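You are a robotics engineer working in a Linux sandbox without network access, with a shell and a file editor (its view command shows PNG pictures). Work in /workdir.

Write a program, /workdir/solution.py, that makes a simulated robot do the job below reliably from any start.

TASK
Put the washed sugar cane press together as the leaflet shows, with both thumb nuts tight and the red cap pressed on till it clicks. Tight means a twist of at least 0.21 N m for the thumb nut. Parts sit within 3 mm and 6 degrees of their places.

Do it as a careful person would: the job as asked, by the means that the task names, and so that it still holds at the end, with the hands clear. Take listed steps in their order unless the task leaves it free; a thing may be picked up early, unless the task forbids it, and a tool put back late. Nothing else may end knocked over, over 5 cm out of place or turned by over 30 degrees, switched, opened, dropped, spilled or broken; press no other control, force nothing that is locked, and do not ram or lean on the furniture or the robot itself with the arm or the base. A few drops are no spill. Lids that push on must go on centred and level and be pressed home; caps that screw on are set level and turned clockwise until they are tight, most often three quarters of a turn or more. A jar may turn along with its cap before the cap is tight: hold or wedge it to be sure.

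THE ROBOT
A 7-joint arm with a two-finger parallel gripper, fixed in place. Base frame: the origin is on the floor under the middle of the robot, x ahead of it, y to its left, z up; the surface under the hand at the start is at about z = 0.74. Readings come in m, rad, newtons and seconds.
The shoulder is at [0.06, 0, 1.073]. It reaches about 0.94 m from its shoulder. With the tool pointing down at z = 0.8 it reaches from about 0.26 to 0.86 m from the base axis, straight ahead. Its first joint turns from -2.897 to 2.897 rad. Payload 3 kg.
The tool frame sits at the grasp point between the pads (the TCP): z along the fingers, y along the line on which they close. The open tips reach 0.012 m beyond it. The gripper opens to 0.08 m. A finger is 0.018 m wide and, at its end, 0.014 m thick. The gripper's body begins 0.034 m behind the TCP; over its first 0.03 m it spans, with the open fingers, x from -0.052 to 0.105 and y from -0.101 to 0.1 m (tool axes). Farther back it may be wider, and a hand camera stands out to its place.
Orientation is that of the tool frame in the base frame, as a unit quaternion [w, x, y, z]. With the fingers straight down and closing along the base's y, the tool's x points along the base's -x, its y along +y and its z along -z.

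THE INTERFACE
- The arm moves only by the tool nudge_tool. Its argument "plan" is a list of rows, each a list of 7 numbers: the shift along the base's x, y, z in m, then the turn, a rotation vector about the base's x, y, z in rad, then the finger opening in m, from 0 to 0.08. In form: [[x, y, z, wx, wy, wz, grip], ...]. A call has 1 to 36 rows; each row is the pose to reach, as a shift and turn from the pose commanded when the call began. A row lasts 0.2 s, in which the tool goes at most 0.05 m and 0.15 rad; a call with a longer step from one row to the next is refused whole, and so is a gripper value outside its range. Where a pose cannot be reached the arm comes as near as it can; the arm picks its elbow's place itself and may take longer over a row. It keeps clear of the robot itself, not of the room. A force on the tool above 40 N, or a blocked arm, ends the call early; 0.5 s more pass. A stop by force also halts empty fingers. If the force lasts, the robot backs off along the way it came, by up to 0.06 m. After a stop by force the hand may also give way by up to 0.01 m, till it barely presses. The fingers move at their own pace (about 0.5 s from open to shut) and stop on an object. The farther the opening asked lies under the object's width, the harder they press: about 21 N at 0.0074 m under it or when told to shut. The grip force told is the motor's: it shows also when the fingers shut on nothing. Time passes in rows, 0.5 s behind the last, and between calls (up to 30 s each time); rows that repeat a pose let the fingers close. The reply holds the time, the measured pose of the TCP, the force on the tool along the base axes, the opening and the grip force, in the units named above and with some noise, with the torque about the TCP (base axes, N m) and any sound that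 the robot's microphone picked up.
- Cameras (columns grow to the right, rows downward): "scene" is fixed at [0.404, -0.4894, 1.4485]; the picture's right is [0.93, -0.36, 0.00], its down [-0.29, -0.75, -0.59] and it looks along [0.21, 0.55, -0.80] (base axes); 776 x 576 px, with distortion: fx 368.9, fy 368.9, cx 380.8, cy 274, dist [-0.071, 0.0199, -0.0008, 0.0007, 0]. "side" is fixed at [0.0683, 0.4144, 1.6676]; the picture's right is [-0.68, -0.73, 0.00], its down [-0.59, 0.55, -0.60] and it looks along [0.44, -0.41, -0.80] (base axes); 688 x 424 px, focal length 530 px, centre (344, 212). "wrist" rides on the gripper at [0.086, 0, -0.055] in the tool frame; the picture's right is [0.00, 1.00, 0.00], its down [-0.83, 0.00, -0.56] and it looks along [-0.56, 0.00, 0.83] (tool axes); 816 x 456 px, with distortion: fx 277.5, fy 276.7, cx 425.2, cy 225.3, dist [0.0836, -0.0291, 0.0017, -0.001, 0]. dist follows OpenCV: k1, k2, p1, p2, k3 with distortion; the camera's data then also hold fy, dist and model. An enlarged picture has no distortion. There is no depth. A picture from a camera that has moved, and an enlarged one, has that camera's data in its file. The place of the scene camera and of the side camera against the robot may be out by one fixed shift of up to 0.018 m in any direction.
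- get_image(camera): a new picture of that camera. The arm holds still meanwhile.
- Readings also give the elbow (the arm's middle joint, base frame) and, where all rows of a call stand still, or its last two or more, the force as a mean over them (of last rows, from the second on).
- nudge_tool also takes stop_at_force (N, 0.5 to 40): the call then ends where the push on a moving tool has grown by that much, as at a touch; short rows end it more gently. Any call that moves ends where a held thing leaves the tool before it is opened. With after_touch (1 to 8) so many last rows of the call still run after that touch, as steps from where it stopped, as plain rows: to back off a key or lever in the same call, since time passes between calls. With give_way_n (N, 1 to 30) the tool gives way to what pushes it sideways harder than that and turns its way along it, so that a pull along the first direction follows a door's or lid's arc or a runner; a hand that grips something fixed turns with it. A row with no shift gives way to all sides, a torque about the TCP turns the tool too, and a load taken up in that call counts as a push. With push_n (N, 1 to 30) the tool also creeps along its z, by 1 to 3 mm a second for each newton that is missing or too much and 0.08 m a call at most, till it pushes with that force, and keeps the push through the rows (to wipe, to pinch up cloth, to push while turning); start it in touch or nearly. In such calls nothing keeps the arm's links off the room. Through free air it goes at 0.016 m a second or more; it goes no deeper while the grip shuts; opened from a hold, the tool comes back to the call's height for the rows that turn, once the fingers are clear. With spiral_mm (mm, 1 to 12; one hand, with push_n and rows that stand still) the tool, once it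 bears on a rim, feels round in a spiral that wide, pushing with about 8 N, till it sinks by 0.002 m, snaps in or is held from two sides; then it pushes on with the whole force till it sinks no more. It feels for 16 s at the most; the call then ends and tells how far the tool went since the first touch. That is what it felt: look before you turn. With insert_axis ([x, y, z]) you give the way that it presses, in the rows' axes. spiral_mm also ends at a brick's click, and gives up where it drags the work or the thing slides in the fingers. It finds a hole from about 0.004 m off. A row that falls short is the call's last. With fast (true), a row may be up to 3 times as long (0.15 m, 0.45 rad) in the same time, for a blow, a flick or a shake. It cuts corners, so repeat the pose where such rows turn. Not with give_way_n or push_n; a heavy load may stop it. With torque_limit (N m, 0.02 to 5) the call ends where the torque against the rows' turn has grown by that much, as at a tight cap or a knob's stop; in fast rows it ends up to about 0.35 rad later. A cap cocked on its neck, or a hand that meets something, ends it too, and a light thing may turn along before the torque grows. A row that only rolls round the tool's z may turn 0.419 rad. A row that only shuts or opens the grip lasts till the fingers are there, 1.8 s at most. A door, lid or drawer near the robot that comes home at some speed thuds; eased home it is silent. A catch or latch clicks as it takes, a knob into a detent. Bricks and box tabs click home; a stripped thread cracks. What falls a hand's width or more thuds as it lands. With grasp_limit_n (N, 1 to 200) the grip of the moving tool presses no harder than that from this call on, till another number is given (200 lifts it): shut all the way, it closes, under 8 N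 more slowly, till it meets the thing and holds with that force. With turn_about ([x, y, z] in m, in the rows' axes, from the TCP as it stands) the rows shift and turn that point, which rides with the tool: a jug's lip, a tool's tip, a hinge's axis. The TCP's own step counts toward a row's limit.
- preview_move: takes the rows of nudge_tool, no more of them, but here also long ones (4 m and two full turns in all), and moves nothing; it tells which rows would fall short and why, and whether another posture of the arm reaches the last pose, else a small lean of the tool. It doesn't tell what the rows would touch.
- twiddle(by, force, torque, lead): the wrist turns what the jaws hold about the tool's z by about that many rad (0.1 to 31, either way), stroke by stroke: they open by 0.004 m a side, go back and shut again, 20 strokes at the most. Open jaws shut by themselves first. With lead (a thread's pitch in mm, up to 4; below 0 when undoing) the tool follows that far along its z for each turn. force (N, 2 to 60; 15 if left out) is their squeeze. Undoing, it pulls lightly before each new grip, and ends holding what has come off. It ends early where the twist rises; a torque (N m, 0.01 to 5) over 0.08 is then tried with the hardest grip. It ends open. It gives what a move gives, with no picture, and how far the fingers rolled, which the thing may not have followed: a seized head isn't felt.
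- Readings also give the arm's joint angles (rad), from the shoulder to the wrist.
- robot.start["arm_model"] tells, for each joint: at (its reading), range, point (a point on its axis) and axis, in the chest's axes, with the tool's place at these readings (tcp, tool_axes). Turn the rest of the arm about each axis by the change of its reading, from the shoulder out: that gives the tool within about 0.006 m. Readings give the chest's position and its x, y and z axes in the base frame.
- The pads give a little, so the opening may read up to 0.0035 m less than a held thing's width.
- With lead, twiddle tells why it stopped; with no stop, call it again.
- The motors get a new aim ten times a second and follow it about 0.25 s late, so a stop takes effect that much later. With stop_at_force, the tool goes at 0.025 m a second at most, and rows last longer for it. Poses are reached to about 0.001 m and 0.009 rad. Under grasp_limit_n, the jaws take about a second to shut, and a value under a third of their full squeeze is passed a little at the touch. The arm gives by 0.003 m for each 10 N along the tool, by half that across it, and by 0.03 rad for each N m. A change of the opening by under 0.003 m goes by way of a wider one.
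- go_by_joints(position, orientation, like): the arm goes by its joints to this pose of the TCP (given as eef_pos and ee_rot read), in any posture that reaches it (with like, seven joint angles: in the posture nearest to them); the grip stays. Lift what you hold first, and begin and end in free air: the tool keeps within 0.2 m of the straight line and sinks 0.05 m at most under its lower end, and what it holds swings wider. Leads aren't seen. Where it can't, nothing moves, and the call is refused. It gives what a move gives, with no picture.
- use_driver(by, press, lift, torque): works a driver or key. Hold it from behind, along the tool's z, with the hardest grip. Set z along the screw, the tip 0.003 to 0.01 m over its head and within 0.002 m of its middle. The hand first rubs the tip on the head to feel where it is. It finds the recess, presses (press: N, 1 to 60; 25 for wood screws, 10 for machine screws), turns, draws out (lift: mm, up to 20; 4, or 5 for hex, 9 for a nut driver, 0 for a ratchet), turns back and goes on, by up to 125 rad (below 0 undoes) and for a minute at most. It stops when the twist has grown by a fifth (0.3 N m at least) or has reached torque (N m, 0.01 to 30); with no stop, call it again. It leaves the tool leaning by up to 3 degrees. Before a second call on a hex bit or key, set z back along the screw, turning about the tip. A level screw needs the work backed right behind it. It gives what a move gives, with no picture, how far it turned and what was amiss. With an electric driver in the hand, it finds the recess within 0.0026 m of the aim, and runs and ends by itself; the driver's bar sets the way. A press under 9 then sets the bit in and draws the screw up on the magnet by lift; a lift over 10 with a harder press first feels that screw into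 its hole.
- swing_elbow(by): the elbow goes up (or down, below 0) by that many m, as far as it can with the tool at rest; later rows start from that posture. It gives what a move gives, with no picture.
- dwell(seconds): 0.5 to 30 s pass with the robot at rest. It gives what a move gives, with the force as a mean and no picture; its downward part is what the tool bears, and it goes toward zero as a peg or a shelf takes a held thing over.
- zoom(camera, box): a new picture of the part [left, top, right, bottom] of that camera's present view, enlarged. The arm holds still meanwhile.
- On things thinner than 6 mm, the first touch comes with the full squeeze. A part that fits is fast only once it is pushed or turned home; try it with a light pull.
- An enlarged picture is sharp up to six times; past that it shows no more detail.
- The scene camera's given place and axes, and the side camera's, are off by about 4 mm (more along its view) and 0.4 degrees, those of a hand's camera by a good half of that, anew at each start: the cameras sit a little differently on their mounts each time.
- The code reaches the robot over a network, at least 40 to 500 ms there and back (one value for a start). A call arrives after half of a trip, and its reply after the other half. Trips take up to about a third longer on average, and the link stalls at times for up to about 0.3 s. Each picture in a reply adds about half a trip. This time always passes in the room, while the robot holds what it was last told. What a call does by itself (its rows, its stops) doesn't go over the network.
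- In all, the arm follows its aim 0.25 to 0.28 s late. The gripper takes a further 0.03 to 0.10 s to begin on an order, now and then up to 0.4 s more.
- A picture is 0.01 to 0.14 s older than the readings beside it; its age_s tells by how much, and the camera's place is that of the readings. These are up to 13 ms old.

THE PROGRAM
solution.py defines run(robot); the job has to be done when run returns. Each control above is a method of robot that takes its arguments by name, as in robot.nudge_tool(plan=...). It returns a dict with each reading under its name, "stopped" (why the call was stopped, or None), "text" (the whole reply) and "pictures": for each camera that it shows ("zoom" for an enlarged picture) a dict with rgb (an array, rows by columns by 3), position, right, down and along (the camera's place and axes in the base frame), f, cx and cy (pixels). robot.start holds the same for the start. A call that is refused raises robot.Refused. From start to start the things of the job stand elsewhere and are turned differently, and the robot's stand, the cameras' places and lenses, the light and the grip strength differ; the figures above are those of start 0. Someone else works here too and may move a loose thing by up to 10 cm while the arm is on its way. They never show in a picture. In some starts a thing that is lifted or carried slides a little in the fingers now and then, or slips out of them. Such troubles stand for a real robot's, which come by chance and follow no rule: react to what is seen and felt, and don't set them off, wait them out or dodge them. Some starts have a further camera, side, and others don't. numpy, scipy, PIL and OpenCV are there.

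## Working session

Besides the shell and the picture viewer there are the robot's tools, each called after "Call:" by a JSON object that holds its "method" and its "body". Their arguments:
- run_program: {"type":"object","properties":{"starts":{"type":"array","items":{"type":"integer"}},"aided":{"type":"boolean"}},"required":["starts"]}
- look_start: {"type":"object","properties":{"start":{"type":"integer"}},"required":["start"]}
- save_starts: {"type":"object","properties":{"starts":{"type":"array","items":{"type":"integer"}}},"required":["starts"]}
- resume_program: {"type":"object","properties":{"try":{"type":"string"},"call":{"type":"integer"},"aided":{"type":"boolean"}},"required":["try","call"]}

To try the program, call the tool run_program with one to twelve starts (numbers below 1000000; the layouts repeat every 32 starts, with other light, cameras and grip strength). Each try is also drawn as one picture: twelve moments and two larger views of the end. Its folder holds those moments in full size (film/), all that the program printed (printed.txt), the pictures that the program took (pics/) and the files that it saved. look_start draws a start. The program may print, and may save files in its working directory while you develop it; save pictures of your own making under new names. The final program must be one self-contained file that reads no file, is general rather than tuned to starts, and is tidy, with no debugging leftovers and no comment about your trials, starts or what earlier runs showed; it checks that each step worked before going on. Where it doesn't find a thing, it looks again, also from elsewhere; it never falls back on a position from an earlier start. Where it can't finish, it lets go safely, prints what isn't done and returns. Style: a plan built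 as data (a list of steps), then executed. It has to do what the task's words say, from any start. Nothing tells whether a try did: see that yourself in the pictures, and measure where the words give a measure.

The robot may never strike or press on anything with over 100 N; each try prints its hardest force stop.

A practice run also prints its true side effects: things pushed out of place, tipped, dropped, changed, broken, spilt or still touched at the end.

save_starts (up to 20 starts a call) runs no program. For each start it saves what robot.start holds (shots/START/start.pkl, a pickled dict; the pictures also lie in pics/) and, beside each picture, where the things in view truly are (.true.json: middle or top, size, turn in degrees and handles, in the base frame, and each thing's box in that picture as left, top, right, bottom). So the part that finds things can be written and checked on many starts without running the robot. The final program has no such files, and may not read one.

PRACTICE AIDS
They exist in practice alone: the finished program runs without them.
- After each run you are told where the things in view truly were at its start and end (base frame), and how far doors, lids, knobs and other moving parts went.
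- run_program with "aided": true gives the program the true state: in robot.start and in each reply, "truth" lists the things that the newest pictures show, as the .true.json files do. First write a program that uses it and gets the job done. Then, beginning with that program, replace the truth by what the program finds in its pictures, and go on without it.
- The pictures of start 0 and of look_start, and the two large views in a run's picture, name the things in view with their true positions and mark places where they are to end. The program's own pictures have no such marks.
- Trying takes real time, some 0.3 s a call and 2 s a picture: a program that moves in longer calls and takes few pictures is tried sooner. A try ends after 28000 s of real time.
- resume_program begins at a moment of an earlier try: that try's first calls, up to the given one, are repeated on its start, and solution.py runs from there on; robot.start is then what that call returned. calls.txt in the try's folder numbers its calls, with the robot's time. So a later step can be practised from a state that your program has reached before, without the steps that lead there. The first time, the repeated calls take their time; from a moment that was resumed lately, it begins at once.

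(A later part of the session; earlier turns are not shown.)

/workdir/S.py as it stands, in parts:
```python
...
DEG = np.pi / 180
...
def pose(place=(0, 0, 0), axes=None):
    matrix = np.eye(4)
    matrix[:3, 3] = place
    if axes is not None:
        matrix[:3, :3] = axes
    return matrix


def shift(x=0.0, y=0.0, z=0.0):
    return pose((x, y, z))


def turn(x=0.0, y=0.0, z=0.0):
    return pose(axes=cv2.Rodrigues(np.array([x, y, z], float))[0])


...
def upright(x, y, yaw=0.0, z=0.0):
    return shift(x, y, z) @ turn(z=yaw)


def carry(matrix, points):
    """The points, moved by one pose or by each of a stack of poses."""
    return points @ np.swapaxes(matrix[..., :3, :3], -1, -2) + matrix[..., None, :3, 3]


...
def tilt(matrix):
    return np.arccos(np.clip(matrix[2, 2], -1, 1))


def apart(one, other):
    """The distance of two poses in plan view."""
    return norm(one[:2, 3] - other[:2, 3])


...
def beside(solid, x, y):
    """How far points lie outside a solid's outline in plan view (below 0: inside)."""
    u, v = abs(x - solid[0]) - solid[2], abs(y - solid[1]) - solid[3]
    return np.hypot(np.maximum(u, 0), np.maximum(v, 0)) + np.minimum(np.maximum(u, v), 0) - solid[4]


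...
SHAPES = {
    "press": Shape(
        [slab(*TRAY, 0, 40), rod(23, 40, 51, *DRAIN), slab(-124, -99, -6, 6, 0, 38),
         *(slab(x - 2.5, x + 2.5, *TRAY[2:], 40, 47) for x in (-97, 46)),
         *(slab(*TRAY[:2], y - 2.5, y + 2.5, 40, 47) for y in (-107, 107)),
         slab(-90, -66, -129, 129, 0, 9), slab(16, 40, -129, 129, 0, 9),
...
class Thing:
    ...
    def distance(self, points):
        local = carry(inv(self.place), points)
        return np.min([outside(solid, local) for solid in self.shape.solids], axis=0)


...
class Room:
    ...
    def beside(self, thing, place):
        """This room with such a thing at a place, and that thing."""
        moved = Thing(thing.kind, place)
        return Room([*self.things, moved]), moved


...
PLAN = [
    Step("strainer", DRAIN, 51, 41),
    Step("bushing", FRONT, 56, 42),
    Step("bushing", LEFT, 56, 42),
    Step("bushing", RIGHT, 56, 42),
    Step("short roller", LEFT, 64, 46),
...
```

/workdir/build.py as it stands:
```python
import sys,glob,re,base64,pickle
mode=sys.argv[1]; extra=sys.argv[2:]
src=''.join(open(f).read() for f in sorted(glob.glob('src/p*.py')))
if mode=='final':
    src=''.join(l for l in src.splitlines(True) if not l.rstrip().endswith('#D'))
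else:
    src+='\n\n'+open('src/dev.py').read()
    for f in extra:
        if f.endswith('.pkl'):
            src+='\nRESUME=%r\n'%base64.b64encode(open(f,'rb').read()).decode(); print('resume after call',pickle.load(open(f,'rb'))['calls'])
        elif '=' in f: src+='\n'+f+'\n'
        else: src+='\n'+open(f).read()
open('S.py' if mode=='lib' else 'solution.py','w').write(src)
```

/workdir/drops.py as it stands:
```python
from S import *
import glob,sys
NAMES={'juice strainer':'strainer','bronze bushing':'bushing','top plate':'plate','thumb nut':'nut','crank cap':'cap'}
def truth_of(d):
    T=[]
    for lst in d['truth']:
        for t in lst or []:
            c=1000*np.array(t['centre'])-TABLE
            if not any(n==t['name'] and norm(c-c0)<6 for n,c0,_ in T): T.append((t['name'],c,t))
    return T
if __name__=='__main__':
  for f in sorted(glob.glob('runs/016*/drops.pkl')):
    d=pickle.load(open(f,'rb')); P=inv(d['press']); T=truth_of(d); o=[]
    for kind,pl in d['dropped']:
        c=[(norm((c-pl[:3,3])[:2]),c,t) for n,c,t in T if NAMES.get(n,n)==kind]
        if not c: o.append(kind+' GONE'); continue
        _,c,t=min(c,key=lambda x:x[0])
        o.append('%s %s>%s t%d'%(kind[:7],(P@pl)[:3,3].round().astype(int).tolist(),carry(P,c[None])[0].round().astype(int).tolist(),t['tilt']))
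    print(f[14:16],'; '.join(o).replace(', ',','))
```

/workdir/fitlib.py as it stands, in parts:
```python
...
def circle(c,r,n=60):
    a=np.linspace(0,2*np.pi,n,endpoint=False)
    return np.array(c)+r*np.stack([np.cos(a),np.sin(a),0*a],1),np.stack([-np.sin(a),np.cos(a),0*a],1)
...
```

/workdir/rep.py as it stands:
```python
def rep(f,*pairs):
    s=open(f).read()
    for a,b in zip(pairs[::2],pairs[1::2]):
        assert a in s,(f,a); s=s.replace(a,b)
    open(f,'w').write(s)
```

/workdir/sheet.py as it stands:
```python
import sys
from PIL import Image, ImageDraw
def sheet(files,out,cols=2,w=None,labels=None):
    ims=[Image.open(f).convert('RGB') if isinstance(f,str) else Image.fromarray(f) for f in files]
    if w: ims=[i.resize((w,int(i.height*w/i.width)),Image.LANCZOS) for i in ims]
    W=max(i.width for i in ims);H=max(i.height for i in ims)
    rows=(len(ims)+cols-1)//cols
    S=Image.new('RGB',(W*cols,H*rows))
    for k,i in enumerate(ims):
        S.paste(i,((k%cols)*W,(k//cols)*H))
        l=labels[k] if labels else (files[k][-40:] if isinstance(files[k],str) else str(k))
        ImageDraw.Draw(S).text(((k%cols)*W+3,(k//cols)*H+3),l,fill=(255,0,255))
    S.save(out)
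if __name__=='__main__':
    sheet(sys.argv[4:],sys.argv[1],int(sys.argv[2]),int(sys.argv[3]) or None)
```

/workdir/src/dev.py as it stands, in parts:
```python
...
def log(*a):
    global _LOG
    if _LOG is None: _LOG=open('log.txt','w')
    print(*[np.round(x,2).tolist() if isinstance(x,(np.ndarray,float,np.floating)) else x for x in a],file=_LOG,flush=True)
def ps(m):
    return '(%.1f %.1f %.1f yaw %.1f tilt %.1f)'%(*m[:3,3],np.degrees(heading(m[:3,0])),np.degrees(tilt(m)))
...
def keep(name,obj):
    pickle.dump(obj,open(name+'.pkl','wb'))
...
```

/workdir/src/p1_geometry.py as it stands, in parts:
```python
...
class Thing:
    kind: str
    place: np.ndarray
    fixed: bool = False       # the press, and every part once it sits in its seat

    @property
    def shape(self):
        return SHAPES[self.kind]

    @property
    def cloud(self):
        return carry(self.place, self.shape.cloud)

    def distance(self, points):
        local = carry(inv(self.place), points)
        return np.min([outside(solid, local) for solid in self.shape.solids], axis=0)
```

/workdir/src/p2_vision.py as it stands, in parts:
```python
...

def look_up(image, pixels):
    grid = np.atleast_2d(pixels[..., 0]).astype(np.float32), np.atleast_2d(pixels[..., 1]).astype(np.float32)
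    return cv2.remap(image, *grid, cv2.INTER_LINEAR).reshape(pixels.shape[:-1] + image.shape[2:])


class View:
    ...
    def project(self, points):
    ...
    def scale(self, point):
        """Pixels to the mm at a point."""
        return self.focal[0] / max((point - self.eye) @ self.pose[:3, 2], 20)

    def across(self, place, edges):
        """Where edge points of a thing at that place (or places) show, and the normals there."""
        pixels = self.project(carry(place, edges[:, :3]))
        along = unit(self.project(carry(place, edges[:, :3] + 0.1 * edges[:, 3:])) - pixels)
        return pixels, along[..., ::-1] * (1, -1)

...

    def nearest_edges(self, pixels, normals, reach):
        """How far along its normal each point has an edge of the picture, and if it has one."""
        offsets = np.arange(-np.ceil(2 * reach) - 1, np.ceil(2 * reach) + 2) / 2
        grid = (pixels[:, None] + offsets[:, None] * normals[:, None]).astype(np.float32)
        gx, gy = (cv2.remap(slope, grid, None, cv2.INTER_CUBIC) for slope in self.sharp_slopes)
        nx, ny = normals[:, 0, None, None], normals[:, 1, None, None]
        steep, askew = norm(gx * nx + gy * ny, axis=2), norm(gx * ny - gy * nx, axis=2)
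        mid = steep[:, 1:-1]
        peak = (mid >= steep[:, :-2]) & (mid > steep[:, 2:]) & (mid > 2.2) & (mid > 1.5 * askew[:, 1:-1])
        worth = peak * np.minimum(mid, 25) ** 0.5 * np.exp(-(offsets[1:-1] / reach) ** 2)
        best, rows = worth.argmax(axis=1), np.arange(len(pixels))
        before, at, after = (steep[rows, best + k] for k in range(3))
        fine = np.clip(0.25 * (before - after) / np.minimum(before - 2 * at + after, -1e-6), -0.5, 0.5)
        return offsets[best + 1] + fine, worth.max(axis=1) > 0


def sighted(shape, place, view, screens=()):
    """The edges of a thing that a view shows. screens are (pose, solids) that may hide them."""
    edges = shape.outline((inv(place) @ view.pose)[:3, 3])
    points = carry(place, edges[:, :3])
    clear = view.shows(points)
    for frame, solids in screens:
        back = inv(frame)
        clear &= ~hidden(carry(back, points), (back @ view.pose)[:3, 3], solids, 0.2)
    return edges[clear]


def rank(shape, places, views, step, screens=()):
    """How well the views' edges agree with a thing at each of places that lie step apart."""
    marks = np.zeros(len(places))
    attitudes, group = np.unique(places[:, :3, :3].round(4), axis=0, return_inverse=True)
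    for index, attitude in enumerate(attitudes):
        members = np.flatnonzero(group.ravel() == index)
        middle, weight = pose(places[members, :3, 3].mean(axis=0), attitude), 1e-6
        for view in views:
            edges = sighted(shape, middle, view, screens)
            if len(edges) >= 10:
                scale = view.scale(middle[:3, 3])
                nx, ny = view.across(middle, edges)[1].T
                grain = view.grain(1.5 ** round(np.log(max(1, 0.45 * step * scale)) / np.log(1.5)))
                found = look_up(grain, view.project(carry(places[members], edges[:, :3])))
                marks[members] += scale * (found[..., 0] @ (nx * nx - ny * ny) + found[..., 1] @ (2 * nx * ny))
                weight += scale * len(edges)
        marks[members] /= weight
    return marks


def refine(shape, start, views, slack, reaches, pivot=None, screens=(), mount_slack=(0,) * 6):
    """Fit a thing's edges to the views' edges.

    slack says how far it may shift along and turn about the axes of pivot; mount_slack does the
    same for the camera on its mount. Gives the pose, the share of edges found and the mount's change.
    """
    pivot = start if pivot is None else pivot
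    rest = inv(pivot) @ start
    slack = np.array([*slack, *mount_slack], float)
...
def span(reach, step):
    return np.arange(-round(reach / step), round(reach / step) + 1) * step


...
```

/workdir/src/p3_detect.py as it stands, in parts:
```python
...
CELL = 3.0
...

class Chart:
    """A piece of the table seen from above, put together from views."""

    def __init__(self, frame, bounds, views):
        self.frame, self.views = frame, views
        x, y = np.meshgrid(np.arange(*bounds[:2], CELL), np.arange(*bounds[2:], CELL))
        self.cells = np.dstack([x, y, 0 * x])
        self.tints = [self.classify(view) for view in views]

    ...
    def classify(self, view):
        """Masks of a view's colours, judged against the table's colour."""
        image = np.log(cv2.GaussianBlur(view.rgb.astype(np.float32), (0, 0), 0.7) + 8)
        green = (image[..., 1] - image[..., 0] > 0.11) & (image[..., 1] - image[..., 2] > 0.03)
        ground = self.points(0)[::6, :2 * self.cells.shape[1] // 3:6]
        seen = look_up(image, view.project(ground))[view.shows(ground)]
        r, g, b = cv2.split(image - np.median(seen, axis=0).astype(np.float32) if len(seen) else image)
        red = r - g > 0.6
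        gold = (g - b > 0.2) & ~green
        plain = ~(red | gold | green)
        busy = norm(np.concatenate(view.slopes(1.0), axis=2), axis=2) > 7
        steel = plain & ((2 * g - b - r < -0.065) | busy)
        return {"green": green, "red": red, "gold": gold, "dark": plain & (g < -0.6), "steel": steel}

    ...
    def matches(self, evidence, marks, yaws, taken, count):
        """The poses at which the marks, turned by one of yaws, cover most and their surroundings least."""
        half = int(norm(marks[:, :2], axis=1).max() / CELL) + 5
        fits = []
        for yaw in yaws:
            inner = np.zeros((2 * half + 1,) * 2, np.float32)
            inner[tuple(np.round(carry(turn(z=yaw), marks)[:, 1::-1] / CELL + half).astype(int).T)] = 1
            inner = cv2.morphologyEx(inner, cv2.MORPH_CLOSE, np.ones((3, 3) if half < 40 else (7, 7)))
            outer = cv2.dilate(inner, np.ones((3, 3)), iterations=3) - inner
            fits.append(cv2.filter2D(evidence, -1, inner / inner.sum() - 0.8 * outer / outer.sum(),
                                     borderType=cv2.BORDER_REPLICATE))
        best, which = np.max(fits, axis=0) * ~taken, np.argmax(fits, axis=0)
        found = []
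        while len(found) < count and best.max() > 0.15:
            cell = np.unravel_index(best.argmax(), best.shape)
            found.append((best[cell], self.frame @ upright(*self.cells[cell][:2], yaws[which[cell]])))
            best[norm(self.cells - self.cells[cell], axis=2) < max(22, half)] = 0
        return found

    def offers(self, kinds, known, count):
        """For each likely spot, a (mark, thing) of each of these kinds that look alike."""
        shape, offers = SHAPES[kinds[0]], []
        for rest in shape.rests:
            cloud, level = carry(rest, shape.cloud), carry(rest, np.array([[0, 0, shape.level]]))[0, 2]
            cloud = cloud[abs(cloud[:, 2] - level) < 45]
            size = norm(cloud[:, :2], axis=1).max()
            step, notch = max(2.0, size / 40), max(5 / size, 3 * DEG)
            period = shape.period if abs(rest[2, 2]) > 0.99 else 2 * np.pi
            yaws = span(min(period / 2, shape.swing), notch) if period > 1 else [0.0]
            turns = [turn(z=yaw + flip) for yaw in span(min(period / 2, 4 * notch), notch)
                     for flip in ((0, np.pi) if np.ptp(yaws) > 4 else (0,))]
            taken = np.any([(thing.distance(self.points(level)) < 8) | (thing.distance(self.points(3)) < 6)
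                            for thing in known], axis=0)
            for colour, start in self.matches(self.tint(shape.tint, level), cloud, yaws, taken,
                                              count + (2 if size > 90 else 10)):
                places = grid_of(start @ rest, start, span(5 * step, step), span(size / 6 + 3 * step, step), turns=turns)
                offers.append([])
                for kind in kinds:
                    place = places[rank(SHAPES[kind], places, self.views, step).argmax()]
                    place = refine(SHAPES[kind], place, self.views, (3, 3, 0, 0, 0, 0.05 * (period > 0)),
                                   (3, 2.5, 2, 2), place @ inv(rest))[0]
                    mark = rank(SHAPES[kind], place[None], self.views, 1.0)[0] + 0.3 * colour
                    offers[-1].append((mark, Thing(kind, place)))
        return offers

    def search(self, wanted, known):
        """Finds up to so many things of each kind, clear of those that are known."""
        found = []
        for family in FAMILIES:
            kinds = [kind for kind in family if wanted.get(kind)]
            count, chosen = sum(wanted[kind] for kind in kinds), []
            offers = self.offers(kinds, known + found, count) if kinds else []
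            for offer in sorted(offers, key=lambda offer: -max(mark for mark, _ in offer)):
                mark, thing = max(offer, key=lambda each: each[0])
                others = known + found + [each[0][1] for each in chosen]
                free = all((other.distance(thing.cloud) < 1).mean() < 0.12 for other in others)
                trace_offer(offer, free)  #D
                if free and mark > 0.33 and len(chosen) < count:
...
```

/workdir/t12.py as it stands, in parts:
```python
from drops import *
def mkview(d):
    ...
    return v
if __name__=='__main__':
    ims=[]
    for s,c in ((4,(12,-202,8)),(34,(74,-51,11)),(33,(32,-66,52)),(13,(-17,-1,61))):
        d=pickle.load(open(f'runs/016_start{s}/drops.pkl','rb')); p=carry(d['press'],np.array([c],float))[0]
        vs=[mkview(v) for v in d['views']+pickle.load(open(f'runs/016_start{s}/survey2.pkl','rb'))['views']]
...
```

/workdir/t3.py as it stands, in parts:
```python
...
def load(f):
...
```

```bash
cd /workdir && python3 - <<'EOF'
from rep import rep
rep('src/p2_vision.py','''    attitudes, group = np.unique(places[:, :3, :3].round(4), axis=0, return_inverse=True)
    for index, attitude in enumerate(attitudes):
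        members = np.flatnonzero(group.ravel() == index)
        middle, weight = pose(places[members, :3, 3].mean(axis=0), attitude), 1e-6
        for view in views:
            edges = sighted(shape, middle, view, screens)
''','''    changes = np.flatnonzero(np.diff(places[:, :3, :3], axis=0).any(axis=(1, 2)))
    for members in np.split(np.arange(len(places)), changes + 1):
        middle, weight = pose(places[members, :3, 3].mean(axis=0), places[members[0], :3, :3]), 1e-6
        for view in views:
            edges = sighted(shape, middle, view, screens)
            edges = edges[::len(edges) // most + 1]
''','def rank(shape, places, views, step, screens=()):','def rank(shape, places, views, step, screens=(), most=1000):')
rep('src/p3_detect.py','''class Chart:''','''def attitudes(shape):
    """The ways in which a thing may be turned after a fall."""
    notch = np.clip(5.5 / shape.size, 5 * DEG, 18 * DEG)
    tip = max(notch, 9 * DEG)
    for lean in np.linspace(0, shape.topple * DEG, round(shape.topple * DEG / tip) + 1):
        bearings = np.linspace(0, 2 * np.pi, int(2 * np.pi * np.sin(lean) / tip) + 1, endpoint=False)
        for bearing, yaw in product(bearings, np.arange(0, shape.period or notch, notch)):
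            for rest in shape.rests if shape.topple < 90 else shape.rests[:1]:
                yield turn(*lean * turn(z=bearing)[:2, 0]) @ turn(z=yaw) @ pose(axes=rest[:3, :3])


class Chart:''','''        return found


def spot_press''','''        return found

    def relief(self, known, border):
        """The height of the upright things among the known, on these cells and a border of more cells."""
        rows, columns = (np.arange(-border, count + border) * CELL for count in self.cells.shape[:2])
        points = carry(self.frame, np.dstack(np.meshgrid(columns, rows, [0])) + self.cells[0, 0])
        heights = np.zeros(points.shape[:2], np.float32)
        for thing in (thing for thing in known if tilt(thing.place) < 10 * DEG):
            x, y, _ = np.moveaxis(carry(inv(thing.place), points), -1, 0)
            for solid in thing.shape.solids:
                heights = np.maximum(heights, (beside(solid, x, y) < -1) * (thing.place[2, 3] + solid[6]))
        return heights

    def landings(self, shape, known):
        """Stacks of the poses in which a fallen thing may rest on the table, on the press or sunk in a hole."""
        border = int(shape.size / CELL) + 1
        ground, (rows, columns) = self.relief(known, border), self.cells.shape[:2]
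        for attitude in attitudes(shape):
            cloud = carry(attitude, shape.cloud - shape.middle)
            below = np.full((2 * border + 1,) * 2, np.inf)
            np.minimum.at(below, tuple(np.round(cloud[:, 1::-1] / CELL + border).astype(int).T), cloud[:, 2])
            z = np.max([ground[i:i + rows, j:j + columns] - below[i, j] for i, j in np.argwhere(below < 999)], axis=0)
            middles = np.dstack([self.cells[..., :2], z]).reshape(-1, 3)
            if tilt(attitude) < 40 * DEG:
                perched = middles[middles[:, 2] + below.min() > 48]
                middles = np.vstack([middles, *(perched - (0, 0, down) for down in (5, 10, 15))])
            places = np.repeat([attitude @ shift(*-shape.middle)], len(middles), axis=0)
            places[:, :3, 3] += middles
            yield self.frame @ places

    def coloured(self, shape, places):
        """The share of a thing's surface that shows its colour, at each of the places."""
        probes = carry(places, 0.8 * (shape.cloud[::len(shape.cloud) // 12] - shape.middle) + shape.middle)
        return np.mean([look_up(masks[shape.tint] * view.clear, view.project(probes)).mean(axis=1)
                        for view, masks in zip(self.views, self.tints)], axis=0)

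    def hunt(self, kind, known):
        """The likeliest pose of a thing that may lie any way up, as (mark, thing)."""
        shape, likely = SHAPES[kind], []
        screens = [(thing.place, thing.shape.solids) for thing in known]
        for places in self.landings(shape, known):
            colours = self.coloured(shape, places)
            places, colours = places[colours > 0.4], colours[colours > 0.4]
            tiles = (places[:, :2, 3] - places[:, :2, 3].min(axis=0, initial=9999)) // 90 @ (1, 100)
            for tile in np.unique(tiles):
                marks = rank(shape, places[tiles == tile], self.views, CELL, most=70) + 0.3 * colours[tiles == tile]
                likely += [(marks[i], places[tiles == tile][i]) for i in np.argsort(-marks)[:3]]
        starts, fits = [], [(0.0, None)]
        for _, place in sorted(likely, key=lambda each: -each[0]):
            twins = [other for other in starts if norm(carry(place - other, shape.middle[None])) < 8]
            if len(starts) < 40 and len(twins) < 8 and sum(place[:3, 2] @ other[:3, 2] > 0.9 for other in twins) < 2:
                starts.append(place)
        for start in starts:
            place = refine(shape, start, self.views, (3, 3, 3, 0.2, 0.2, 0.1 * bool(shape.period)),
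                           (4, 3, 2, 1.5, 1, 0.7, 0.5), start @ shift(*shape.middle), screens)[0]
            thing = Thing(kind, place)
            in_sight = np.mean([len(sighted(shape, place, view, screens)) / max(len(sighted(shape, place, view)), 1)
                                for view in self.views])
            mark = rank(shape, place[None], self.views, 0.5, screens)[0] * min(1, 0.5 + 0.7 * in_sight)
            if all(norm(carry(other.place, other.shape.middle[None]) - carry(place, shape.middle[None])) > 9 for other in known):
                fits.append((mark, thing))
        trace_hunt(self, fits, known)  #D
        return max(fits, key=lambda fit: fit[0])


def spot_press''')
open('src/dev.py','a').write('''HUNTS=[]
def trace_hunt(chart,fits,known):
    HUNTS.append(fits)
    if 'job' not in _STATE: return
    _STATE['hunts']=n=_STATE.get('hunts',0)+1; fits=sorted(fits[1:],key=lambda f:-f[0])
    log('  hunt%d'%n,*['%s %.2f %s'%(t.kind,m,ps(t.place)) for m,t in fits[:2]])
    keep('hunt%d'%n,dict(frame=chart.frame,cells=(chart.cells[0,0],chart.cells[-1,-1]),known=[(t.kind,t.place,t.fixed) for t in known],fits=[(m,t.kind,t.place) for m,t in fits],views=[dict(rgb=cv2.imencode('.png',v.rgb)[1],view={k:x for k,x in vars(v).items() if k in('reported','pose','focal','centre','lens','size')},gap=80) for v in chart.views]))
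    if fits: cv2.imwrite('hunt%d.jpg'%n,overlay(chart.views,fits[0][1]))
def overlay(views,t,size=260):
    out=[]
    for v in views:
        c=carry(t.place,t.shape.middle[None])[0]; k=size/(2.9*t.shape.size*v.scale(c)); p0=v.project(c)
        im=cv2.warpAffine(cv2.cvtColor(v.rgb,cv2.COLOR_RGB2BGR),np.array([[k,0,size/2-k*p0[0]],[0,k,size/2-k*p0[1]]]),(size,size),flags=cv2.INTER_CUBIC)
        for p in (v.project(carry(t.place,sighted(t.shape,t.place,v)[:,:3]))-p0)*k+size/2: cv2.circle(im,(int(p[0]*16),int(p[1]*16)),14,(0,0,255),-1,cv2.LINE_AA,4)
        out.append(im)
    return np.hstack(out)
''')
EOF
python3 build.py lib; cat > t16.py <<'EOF'
from t12 import *
def case(s):
    d=pickle.load(open(f'runs/016_start{s}/drops.pkl','rb')); P=d['press']
    known=[Thing('press',P,True)]+[Thing(st.kind,P@upright(*st.at,st.phase*DEG,st.foot),True) for st in PLAN[:d['k']]]
    T=[(NAMES.get(n,n),carry(inv(P),c[None])[0],t) for n,c,t in truth_of(d)]
    T=[(k,c,t) for k,c,t in T if k in SHAPES and -125<c[0]<75 and abs(c[1])<135 and not any(o.kind==k and o.distance(carry(P,c[None]))[0]<0 for o in known)]
    return P,known,T,[mkview(v) for v in d['views']]
if __name__=='__main__':
  for s in sys.argv[2:]:
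    P,known,T,views=case(s); ch=Chart(P,(-126,76,-135,136),views); ims=[]
    for kind in sys.argv[1].split(','):
        kind=kind.replace('_',' '); tr=[(c,t) for k,c,t in T if k==kind]; kn=list(known)
        for i in range(len(tr)+1):
            t0=time.time(); m,th=ch.hunt(kind,kn)
            if th is None: print(s,kind,'none',len(tr)-i); break
            c=carry(inv(P)@th.place,th.shape.middle[None])[0]; e=min([(norm(c-c0),t['tilt']) for c0,t in tr],default=(99,0))
            alt=max([m2 for m2,t2 in HUNTS[-1] if t2 and t2.place[:3,2]@th.place[:3,2]<0.9 and apart(t2.place,th.place)<30],default=0)
            print(s,kind,'LEFT%d'%(len(tr)-i),'m%.2f alt%.2f'%(m,alt),c.round().astype(int).tolist(),'tilt%d'%np.degrees(tilt(th.place)),'| e%.1f tilt%d'%e if e[0]<25 else '| JUNK','t%.0f'%(time.time()-t0),flush=True)
            cv2.imwrite(f'tmp/h_{s}_{kind[:5]}{i}.jpg',overlay(views,th)); kn.append(th)
EOF
export OMP_NUM_THREADS=1 OPENBLAS_NUM_THREADS=1; (python3 t16.py bushing 13 33 34 35 8 > tmp/r1.txt 2>&1 & python3 t16.py strainer 33 35 > tmp/r2.txt 2>&1; python3 t16.py nut,cap 4 6 >> tmp/r2.txt 2>&1; wait); cat tmp/r1.txt tmp/r2.txt
```

```text
13 bushing LEFT2 m0.90 alt0.74 [-17, -2, 61] tilt20 | e0.5 tilt20 t5
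13 bushing LEFT1 m0.59 alt0.49 [-36, -25, 53] tilt72 | e1.0 tilt74 t5
13 bushing LEFT0 m0.49 alt0.44 [-19, -5, 71] tilt162 | e10.4 tilt20 t5
33 bushing LEFT2 m0.88 alt0.68 [-31, -28, 51] tilt0 | e0.8 tilt0 t6
33 bushing LEFT1 m0.88 alt0.50 [-132, 42, 11] tilt0 | JUNK t5
33 bushing LEFT0 m0.70 alt0.29 [33, -65, 52] tilt73 | e1.8 tilt74 t6
34 bushing LEFT2 m0.76 alt0.55 [74, -52, 12] tilt179 | e1.7 tilt180 t6
34 bushing LEFT1 m0.63 alt0.32 [-54, 92, 53] tilt74 | e1.6 tilt74 t6
34 bushing LEFT0 m0.40 alt0.33 [12, -141, 13] tilt135 | JUNK t6
35 bushing LEFT0 m0.58 alt0.36 [-16, 0, 67] tilt177 | JUNK t6
8 bushing LEFT0 m0.49 alt0.42 [16, -37, 62] tilt20 | JUNK t7
33 strainer LEFT1 m0.83 alt0.61 [-89, -101, 60] tilt0 | e1.3 tilt0 t16
33 strainer LEFT0 m0.71 alt0.64 [-67, 1, 44] tilt12 | JUNK t15
35 strainer LEFT0 m0.48 alt0.47 [-46, 79, 63] tilt116 | JUNK t21
4 nut LEFT2 m0.60 alt0.36 [0, -88, 147] tilt2 | e1.3 tilt0 t6
4 nut LEFT1 m0.20 alt0.18 [2, -91, 166] tilt55 | e20.2 tilt0 t4
4 nut LEFT0 m0.18 alt0.17 [-7, -85, 167] tilt82 | e22.3 tilt0 t4
4 cap none 0
6 nut LEFT2 m0.81 alt0.45 [-69, -16, 70] tilt3 | e1.5 tilt0 t5
6 nut LEFT1 m0.79 alt0.53 [-121, 38, 7] tilt6 | e2.2 tilt0 t6
6 nut LEFT0 m0.39 alt0.37 [-123, 38, 19] tilt42 | e12.8 tilt0 t6
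6 cap none 0
```

```bash
cd /workdir && export OMP_NUM_THREADS=1 OPENBLAS_NUM_THREADS=1; (python3 t16.py short_roller 13 37 41 > tmp/r1.txt 2>&1 & python3 t16.py long_roller 13 41 > tmp/r2.txt 2>&1; python3 t16.py gear 4 6 >> tmp/r2.txt 2>&1; wait); cat tmp/r1.txt tmp/r2.txt; python3 -c "
from t16 import *
for s in (4,6,13,35,37,41,47): print(s,[(k,c.round().astype(int).tolist(),int(t['tilt'])) for k,c,t in case(s)[2]])"; python3 sheet.py tmp/a.png 2 640 tmp/h_13_bushi1.jpg tmp/h_35_bushi0.jpg tmp/h_33_strai1.jpg tmp/h_4_nut0.jpg tmp/h_13_short0.jpg tmp/h_37_short0.jpg tmp/h_41_short0.jpg tmp/h_4_gear0.jpg
```

```text
13 short roller LEFT1 m0.56 alt0.21 [-36, 43, 68] tilt106 | e1.3 tilt106 t31
13 short roller LEFT0 m0.56 alt0.22 [-77, -82, 63] tilt89 | JUNK t32
37 short roller LEFT1 m0.53 alt0.20 [-79, 43, 69] tilt78 | e1.3 tilt79 t29
37 short roller LEFT0 m0.42 alt0.16 [-64, 41, 66] tilt100 | e15.5 tilt79 t31
41 short roller LEFT1 m0.47 alt0.17 [-68, -61, 63] tilt89 | JUNK t39
41 short roller LEFT0 m0.39 alt0.22 [-56, -54, 63] tilt91 | JUNK t35
13 long roller LEFT1 m0.60 alt0.15 [-77, -91, 63] tilt89 | e0.2 tilt90 t34
13 long roller LEFT0 m0.47 alt0.22 [-44, 47, 65] tilt106 | JUNK t35
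41 long roller LEFT1 m0.51 alt0.19 [-76, -65, 63] tilt89 | e0.8 tilt90 t40
41 long roller LEFT0 m0.24 alt0.10 [-72, -69, 105] tilt157 | JUNK t42
4 gear LEFT1 m0.66 alt0.37 [6, -57, 161] tilt2 | e1.1 tilt1 t15
4 gear LEFT0 m0.37 alt0.18 [6, -57, 172] tilt31 | e11.9 tilt1 t14
6 gear LEFT0 m0.28 alt0.24 [-65, 2, 94] tilt61 | JUNK t13
4 [('gear', [5, -56, 160], 1), ('nut', [-1, -88, 146], 0), ('nut', [-15, 53, 46], 0)]
6 [('nut', [-123, 38, 6], 0), ('nut', [-71, -17, 69], 0)]
13 [('bushing', [-17, -1, 61], 20), ('bushing', [-36, -25, 52], 74), ('short roller', [-36, 44, 67], 106), ('long roller', [-76, -91, 63], 90)]
35 [('short roller', [-48, 78, 63], 90)]
37 [('short roller', [-79, 44, 69], 79), ('nut', [-124, -60, 6], 0)]
41 [('short roller', [26, 0, 70], 120), ('long roller', [-77, -65, 63], 90), ('plate', [-2, -3, 149], 0)]
47 [('long roller', [-16, -1, 109], 0), ('plate', [2, 1, 149], 2)]
```

View /workdir/tmp/a.png

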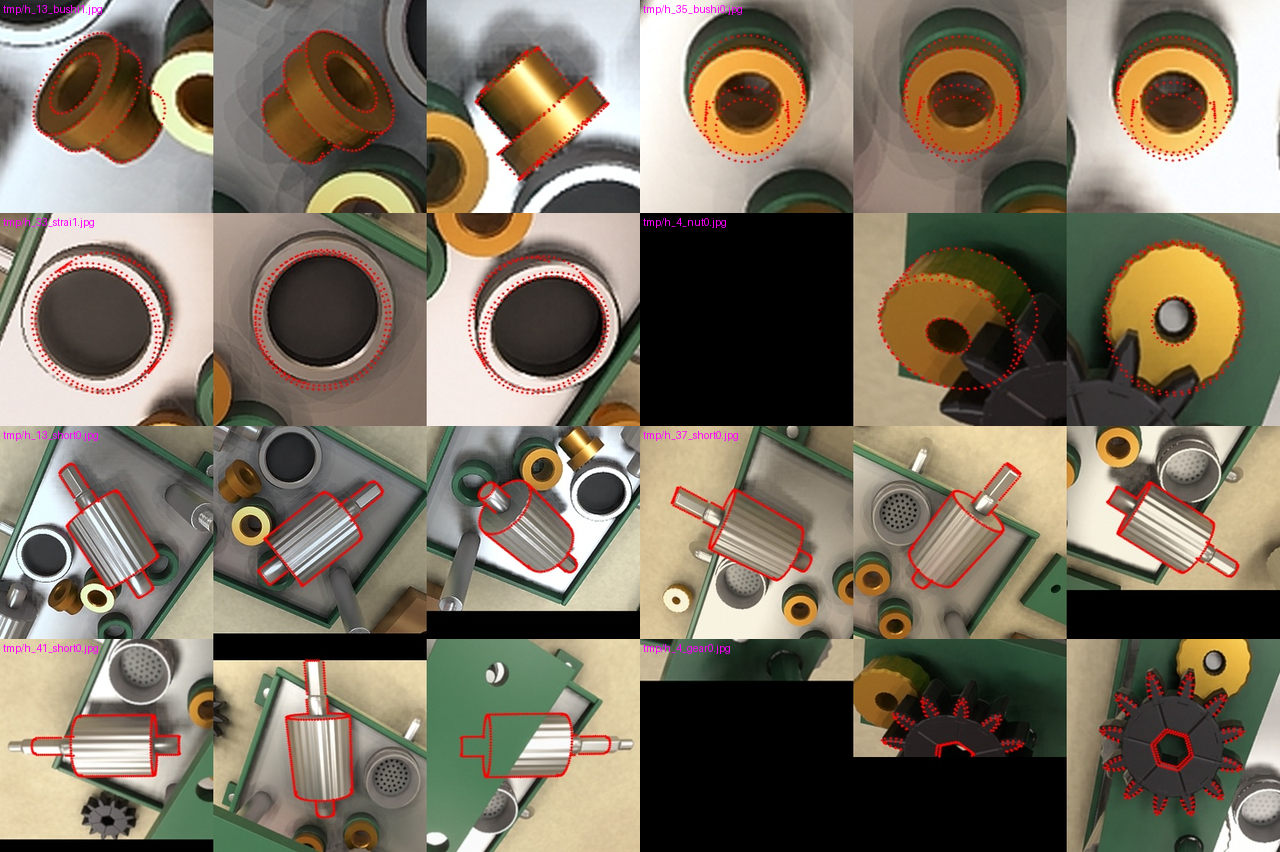

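```bash
cd /workdir && python3 - <<'EOF'
from rep import rep
rep('src/p2_vision.py','''    def nearest_edges(self''','''    def agreement(self, places, middle, edges, step):
        """How many of a thing's edge points the picture bears out, at each of places round a middle one."""
        nx, ny = self.across(middle, edges)[1].T
        grain = self.grain(1.5 ** round(np.log(max(1, 0.45 * step * self.scale(middle[:3, 3]))) / np.log(1.5)))
        found = look_up(grain, self.project(carry(places, edges[:, :3])))
        return found[..., 0] @ (nx * nx - ny * ny) + found[..., 1] @ (2 * nx * ny)

    def nearest_edges(self''',
'''                nx, ny = view.across(middle, edges)[1].T
                grain = view.grain(1.5 ** round(np.log(max(1, 0.45 * step * scale)) / np.log(1.5)))
                found = look_up(grain, view.project(carry(places[members], edges[:, :3])))
                marks[members] += scale * (found[..., 0] @ (nx * nx - ny * ny) + found[..., 1] @ (2 * nx * ny))
''','''                marks[members] += scale * view.agreement(places[members], middle, edges, step)
''',
'''screens are (pose, solids) that may hide them."""''','''screens are (pose, solids) that may hide them."""''',
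'''def refine(shape''','''def screens_of(things):
    return [(thing.place, thing.shape.solids) for thing in things]


def credit(thing, known, views):
    """How well the views bear out a thing, less what they show of the known things that it would hide."""
    def count(each, view, screens):
        edges = sighted(each.shape, each.place, view, screens_of(screens))
        return (view.agreement(each.place, each.place, edges, 0.5), len(edges)) if len(edges) else (0, 0)

    near = [other for other in known if other.distance(thing.cloud).min() < 25]
    gain, weight = 0.0, 1.0
    for view in views:
        borne_out, in_sight = count(thing, view, known)
        gain += borne_out - sum(count(other, view, [])[0] - count(other, view, [thing])[0] for other in near)
        weight += max(in_sight, 0.7 * count(thing, view, [])[1], 30)
    return gain / weight


def refine(shape''',
'''def look_up(image, pixels):
''','''def look_up(image, pixels):
''')
s=open('src/p3_detect.py').read()
a=s.index('        for start in starts:'); b=s.index('        trace_hunt(')
s=s[:a]+'''        for start in starts:
            thing = Thing(kind, refine(shape, start, self.views, (3, 3, 3, 0.2, 0.2, 0.1 * bool(shape.period)),
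                                       (4, 3, 2, 1.5, 1, 0.7, 0.5), start @ shift(*shape.middle), screens_of(known))[0])
            if all(norm(other.middle - thing.middle) > 9 for other in known):
                fits.append((credit(thing, known, self.views), thing))
'''+s[b:]
s=s.replace('''        screens = [(thing.place, thing.shape.solids) for thing in known]
        for places''','''        for places''')
s=s.replace('''        ground = self.points(0)[::6, :2 * self.cells.shape[1] // 3:6]
''','''        ground = carry(self.frame, np.dstack(np.meshgrid(span(220, 10) - 50, span(580, 10), [0])))
''')
open('src/p3_detect.py','w').write(s)
rep('src/p1_geometry.py','''    def distance(self, points):''','''    @property
    def middle(self):
        return carry(self.place, self.shape.middle[None])[0]

    def distance(self, points):''','''    fixed: bool = False       # the press, and every part once it sits in its seat
''','''    fixed: bool = False       # the press, and every part once it sits in its seat
    measured: bool = False    # seen from near by since it last moved
''')
EOF
python3 build.py lib; export OMP_NUM_THREADS=1 OPENBLAS_NUM_THREADS=1; (python3 t16.py bushing 13 33 34 35 8 > tmp/r1.txt 2>&1;  python3 t16.py strainer 33 35 >> tmp/r1.txt 2>&1; python3 t16.py nut,gear 4 6 >> tmp/r1.txt 2>&1;python3 t16.py short_roller 35 >> tmp/r1.txt 2>&1 )& (python3 t16.py plate 47 6 > tmp/r2.txt 2>&1; python3 t16.py crank 6 >> tmp/r2.txt 2>&1); wait; cat tmp/r1.txt tmp/r2.txt | cut -c1-150; python3 drops.py | grep -E "^(6|4_)"
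```

```text
Still running in the background as job /tmp/bash_jobs.1000/171fc60baf01 (pid 4924).bash:  4930 Killed                     python3 t16.py plate 47 6 > tmp/r2.txt 2>&1
```

```bash
cd /workdir && kill -- -$(cat /tmp/bash_jobs.1000/171fc60baf01/pid); cat tmp/r1.txt tmp/r2.txt | cut -c1-150; free -g | head -2; python3 - <<'EOF'
from rep import rep
rep('src/p3_detect.py','''                marks = rank(shape, places[tiles == tile], self.views, CELL, most=70) + 0.3 * colours[tiles == tile]
                likely += [(marks[i], places[tiles == tile][i]) for i in np.argsort(-marks)[:3]]
''','''                members = np.flatnonzero(tiles == tile)
                marks = rank(shape, places[members], self.views, CELL, most=70) + 0.3 * colours[members]
                likely += [(marks[i], places[members[i]].copy()) for i in np.argsort(-marks)[:3]]
''','''            places, colours = places[colours > 0.4], colours[colours > 0.4]
''','''            likeliest = (colours > max(0.4, colours.max() - 0.35)).nonzero()
            places, colours = places[likeliest], colours[likeliest]
''')
EOF
python3 build.py lib; export OMP_NUM_THREADS=1 OPENBLAS_NUM_THREADS=1; timeout 500 python3 t16.py plate 47 > tmp/r2.txt 2>&1 & timeout 500 python3 t16.py plate 6 > tmp/r3.txt 2>&1; wait; cat tmp/r2.txt tmp/r3.txt;  python3 drops.py | grep -E "^(6|4_)"
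```

```text
13 bushing LEFT2 m0.75 alt0.58 [-17, -2, 61] tilt20 | e0.5 tilt20 t5
13 bushing LEFT1 m0.59 alt0.25 [-36, -25, 53] tilt72 | e1.0 tilt74 t5
13 bushing LEFT0 m0.13 alt-0.13 [-19, -6, 74] tilt158 | e14.0 tilt20 t4
33 bushing LEFT2 m0.88 alt0.67 [-31, -28, 51] tilt0 | e0.8 tilt0 t6
33 bushing LEFT1 m0.87 alt0.59 [-132, 42, 11] tilt0 | JUNK t6
33 bushing LEFT0 m0.70 alt0.30 [33, -65, 52] tilt73 | e1.8 tilt74 t6
34 bushing LEFT2 m0.73 alt0.51 [74, -52, 12] tilt179 | e1.7 tilt180 t6
34 bushing LEFT1 m0.63 alt0.33 [-54, 92, 53] tilt74 | e1.6 tilt74 t5
34 bushing LEFT0 m0.40 alt0.33 [12, -141, 13] tilt135 | JUNK t5
35 bushing LEFT0 m0.08 alt-0.18 [-16, 0, 67] tilt177 | JUNK t6
8 bushing none 0
33 strainer LEFT1 m0.82 alt0.61 [-89, -101, 60] tilt0 | e1.3 tilt0 t20
33 strainer LEFT0 m0.32 alt0.26 [-67, 1, 44] tilt12 | JUNK t20
35 strainer LEFT0 m0.49 alt0.42 [-46, 79, 63] tilt116 | JUNK t20
4 nut LEFT2 m0.55 alt0.33 [0, -88, 147] tilt2 | e1.3 tilt0 t6
4 nut none 1
4 gear LEFT1 m0.61 alt0.31 [6, -57, 161] tilt2 | e1.1 tilt1 t14
4 gear LEFT0 m0.11 alt0.10 [-83, -137, 55] tilt73 | JUNK t13
6 nut LEFT2 m0.82 alt0.43 [-69, -16, 70] tilt3 | e1.5 tilt0 t5
6 nut LEFT1 m0.75 alt0.51 [-121, 38, 7] tilt6 | e2.2 tilt0 t5
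6 nut LEFT0 m0.02 alt-0.00 [-121, 38, 24] tilt56 | e17.8 tilt0 t6
6 gear LEFT0 m0.29 alt0.18 [-30, 102, 76] tilt56 | JUNK t14
35 short roller LEFT1 m0.55 alt0.23 [-48, 79, 63] tilt89 | e0.8 tilt90 t362
35 short roller LEFT0 m0.34 alt-0.06 [-34, 75, 63] tilt89 | e14.9 tilt90 t42
               total        used        free      shared  buff/cache   available
Mem:               3           0           3           0           0           3
47 plate LEFT1 m0.80 alt0.00 [3, 3, 149] tilt1 | e1.2 tilt2 t205
47 plate LEFT0 m0.50 alt0.00 [4, -33, 149] tilt1 | JUNK t149
6 plate LEFT0 m0.40 alt0.00 [-70, 127, 49] tilt18 | JUNK t146
6/ plate [0,0,196]>[-61,160,39] t18; nut [-61,-3,192]>[-71,-17,69] t0; nut [-126,36,88]>[-123,38,6] t0; gear [45,-135,163]>[59,-158,7] t0; gear [-85,-409,30]>[-93,-436,7] t0; gear [36,-106,166]>[59,-158,7] t0; crank [-124,89,130]>[-135,215,12] t90; cap [-64,-289,31]>[-68,-315,8] t0
```

```bash
cd /workdir && tail -12 runs/016_start46/log.txt | cut -c1-330; grep -h -E "^   #" runs/015*/log.txt runs/016*/log.txt | sed -E 's/^.* q[-0-9.]+,[-0-9.]+,[-0-9.]+ ?//' | sed -E 's/[0-9]+(\.[0-9]+)?/N/g' | cut -c1-150 | sort | uniq -c | sort -rn | head -40
```

```text
  fit18 inspect 0.94 d [-0.4, 0.33, 0.0] rot [0.0, 0.0, 0.1] (238.8 665.5 0.0 yaw 45.1 tilt 0.0)
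 grip plate (238.8 665.5 17.0 roll 60.1 lean 0.0,-0.0) [0.0, 0.0, 17.0] 76 2.38 False
   #133 t303 nu 5 (238.9 665.6 30.6 roll 60.0 lean 0.1,0.2) w75.5 F-0,-1,-0.4 T0.00,0.01,-0.01 q0.9,0.5,-0.8 
   #134 t305 nu 4 stop_=6 (239.3 665.3 15.4 roll 60.1 lean 0.1,0.2) w75.5 F-0,-0,0.8 T-0.01,0.01,-0.01 q0.9,0.4,-0.8 
   #135 t307 nu 3 (239.2 665.1 15.1 roll 60.1 lean 0.1,0.2) w57.9 F0,-0,-0.2 T-0.08,-0.19,-0.01 q0.9,0.4,-0.8 
   #136 t310 nu 6 (308.6 618.3 159.4 roll 67.1 lean 0.3,0.5) w79.9 F0,1,-0.6 T0.02,0.01,-0.02 q0.7,0.6,-0.9 
DROP plate 2 18 [-69.61, 322.03, 74.61]
   #137 t311 nu 2 (310.1 619.1 210.0 roll 67.2 lean 0.3,0.5) w79.9 F-0,-1,-0.6 T0.01,0.01,-0.04 q0.7,0.6,-1.0 
   #138 t317 nu 25 (664.1 154.1 313.9 roll 55.7 lean -13.6,8.9) w79.9 F1,0,-0.3 T0.04,-0.01,0.00 q0.2,0.2,-0.8 
   #140 t322 nu 14 (479.8 337.7 316.2 roll 31.4 lean -8.4,13.7) w79.9 F1,0,0.4 T0.01,0.00,0.00 q0.4,0.4,-0.4 
   skew [0.38, -0.33, -0.25]
   #142 t326 nu 14 (293.3 526.0 316.0 roll 4.0 lean -1.2,16.1) w79.9 F-0,-1,0.2 T-0.01,0.02,0.00 q0.7,0.6,0.0 
   4142 
    177 stopped in row N: force
     92 hardest press of base, trunk or arm so far: N N | stops so far: N
     62 out of reach, approached as far as the arm can: row N
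     43 fingers rolled: N | strokes: N
     31 stops so far: N, the hardest at N N
     21 fingers rolled: N | strokes: N | stopped: the twist at the wrist rose to the torque asked for
     10 heard: thud
      6 heard: snap | stopped in row N: force
      6 hardest press of base, trunk or arm so far: N N | stops so far: N | stopped in row N: force
      5 the tool went since the first touch: [-N, N, -N] | stopped in row N: it sank and bears again, or is held from two sides
      4 the forearm leant on something, up to N N
      3 the tool went since the first touch: [-N, -N, N]
      3 the tool went since the first touch: [-N, -N, -N] | stopped in row N: it sank and bears again, or is held from two sides
      3 heard: thud, thud
      2 the tool went since the first touch: [N, N, -N] | stopped in row N: it sank and bears again, or is held from two sides
      2 the forearm leant on something, up to N N | hardest press of base, trunk or arm so far: N N | stops so far: N
      2 out of reach, approached as far as the arm can: row N (row N: joint N at its end (N is at the shoulder); short by N m and N rad)
      2 hardest press of base, trunk or arm so far: N N | stops so far: N | fingers rolled: N | strokes: N
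      1 the tool went since the first touch: [N, N, -N] | heard: snap | hardest press of base, trunk or arm so far: N N | stops so far: N | stopped in row N: 
      1 the tool went since the first touch: [N, -N, N]
      1 the tool went since the first touch: [N, -N, -N]
      1 the tool went since the first touch: [-N, N, N]
      1 the tool went since the first touch: [-N, N, -N] | hardest press of base, trunk or arm so far: N N | stops so far: N | stopped in row N: it sank and b
      1 the tool went since the first touch: [-N, N, -N]
      1 the tool went since the first touch: [-N, -N, N] | stopped in row N: it sank and bears again, or is held from two sides
      1 the forearm leant on something, up to N N | hardest press of base, trunk or arm so far: N N | stops so far: N | stopped in row N: the arm was blocked 
      1 the forearm leant on something, up to N N | hardest press of base, trunk or arm so far: N N
      1 stops so far: N, the hardest at N N | stopped in row N: the force on the tool passed its limit at N N (the readings are from after the stop)
      1 stopped in row N: the held thing left the tool
      1 heard: thud | stopped in row N: the held thing left the tool
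      1 heard: snap
      1 hardest press of base, trunk or arm so far: N N | stops so far: N | fingers rolled: N | strokes: N | stopped: the twist at the wrist rose to the torqu
```

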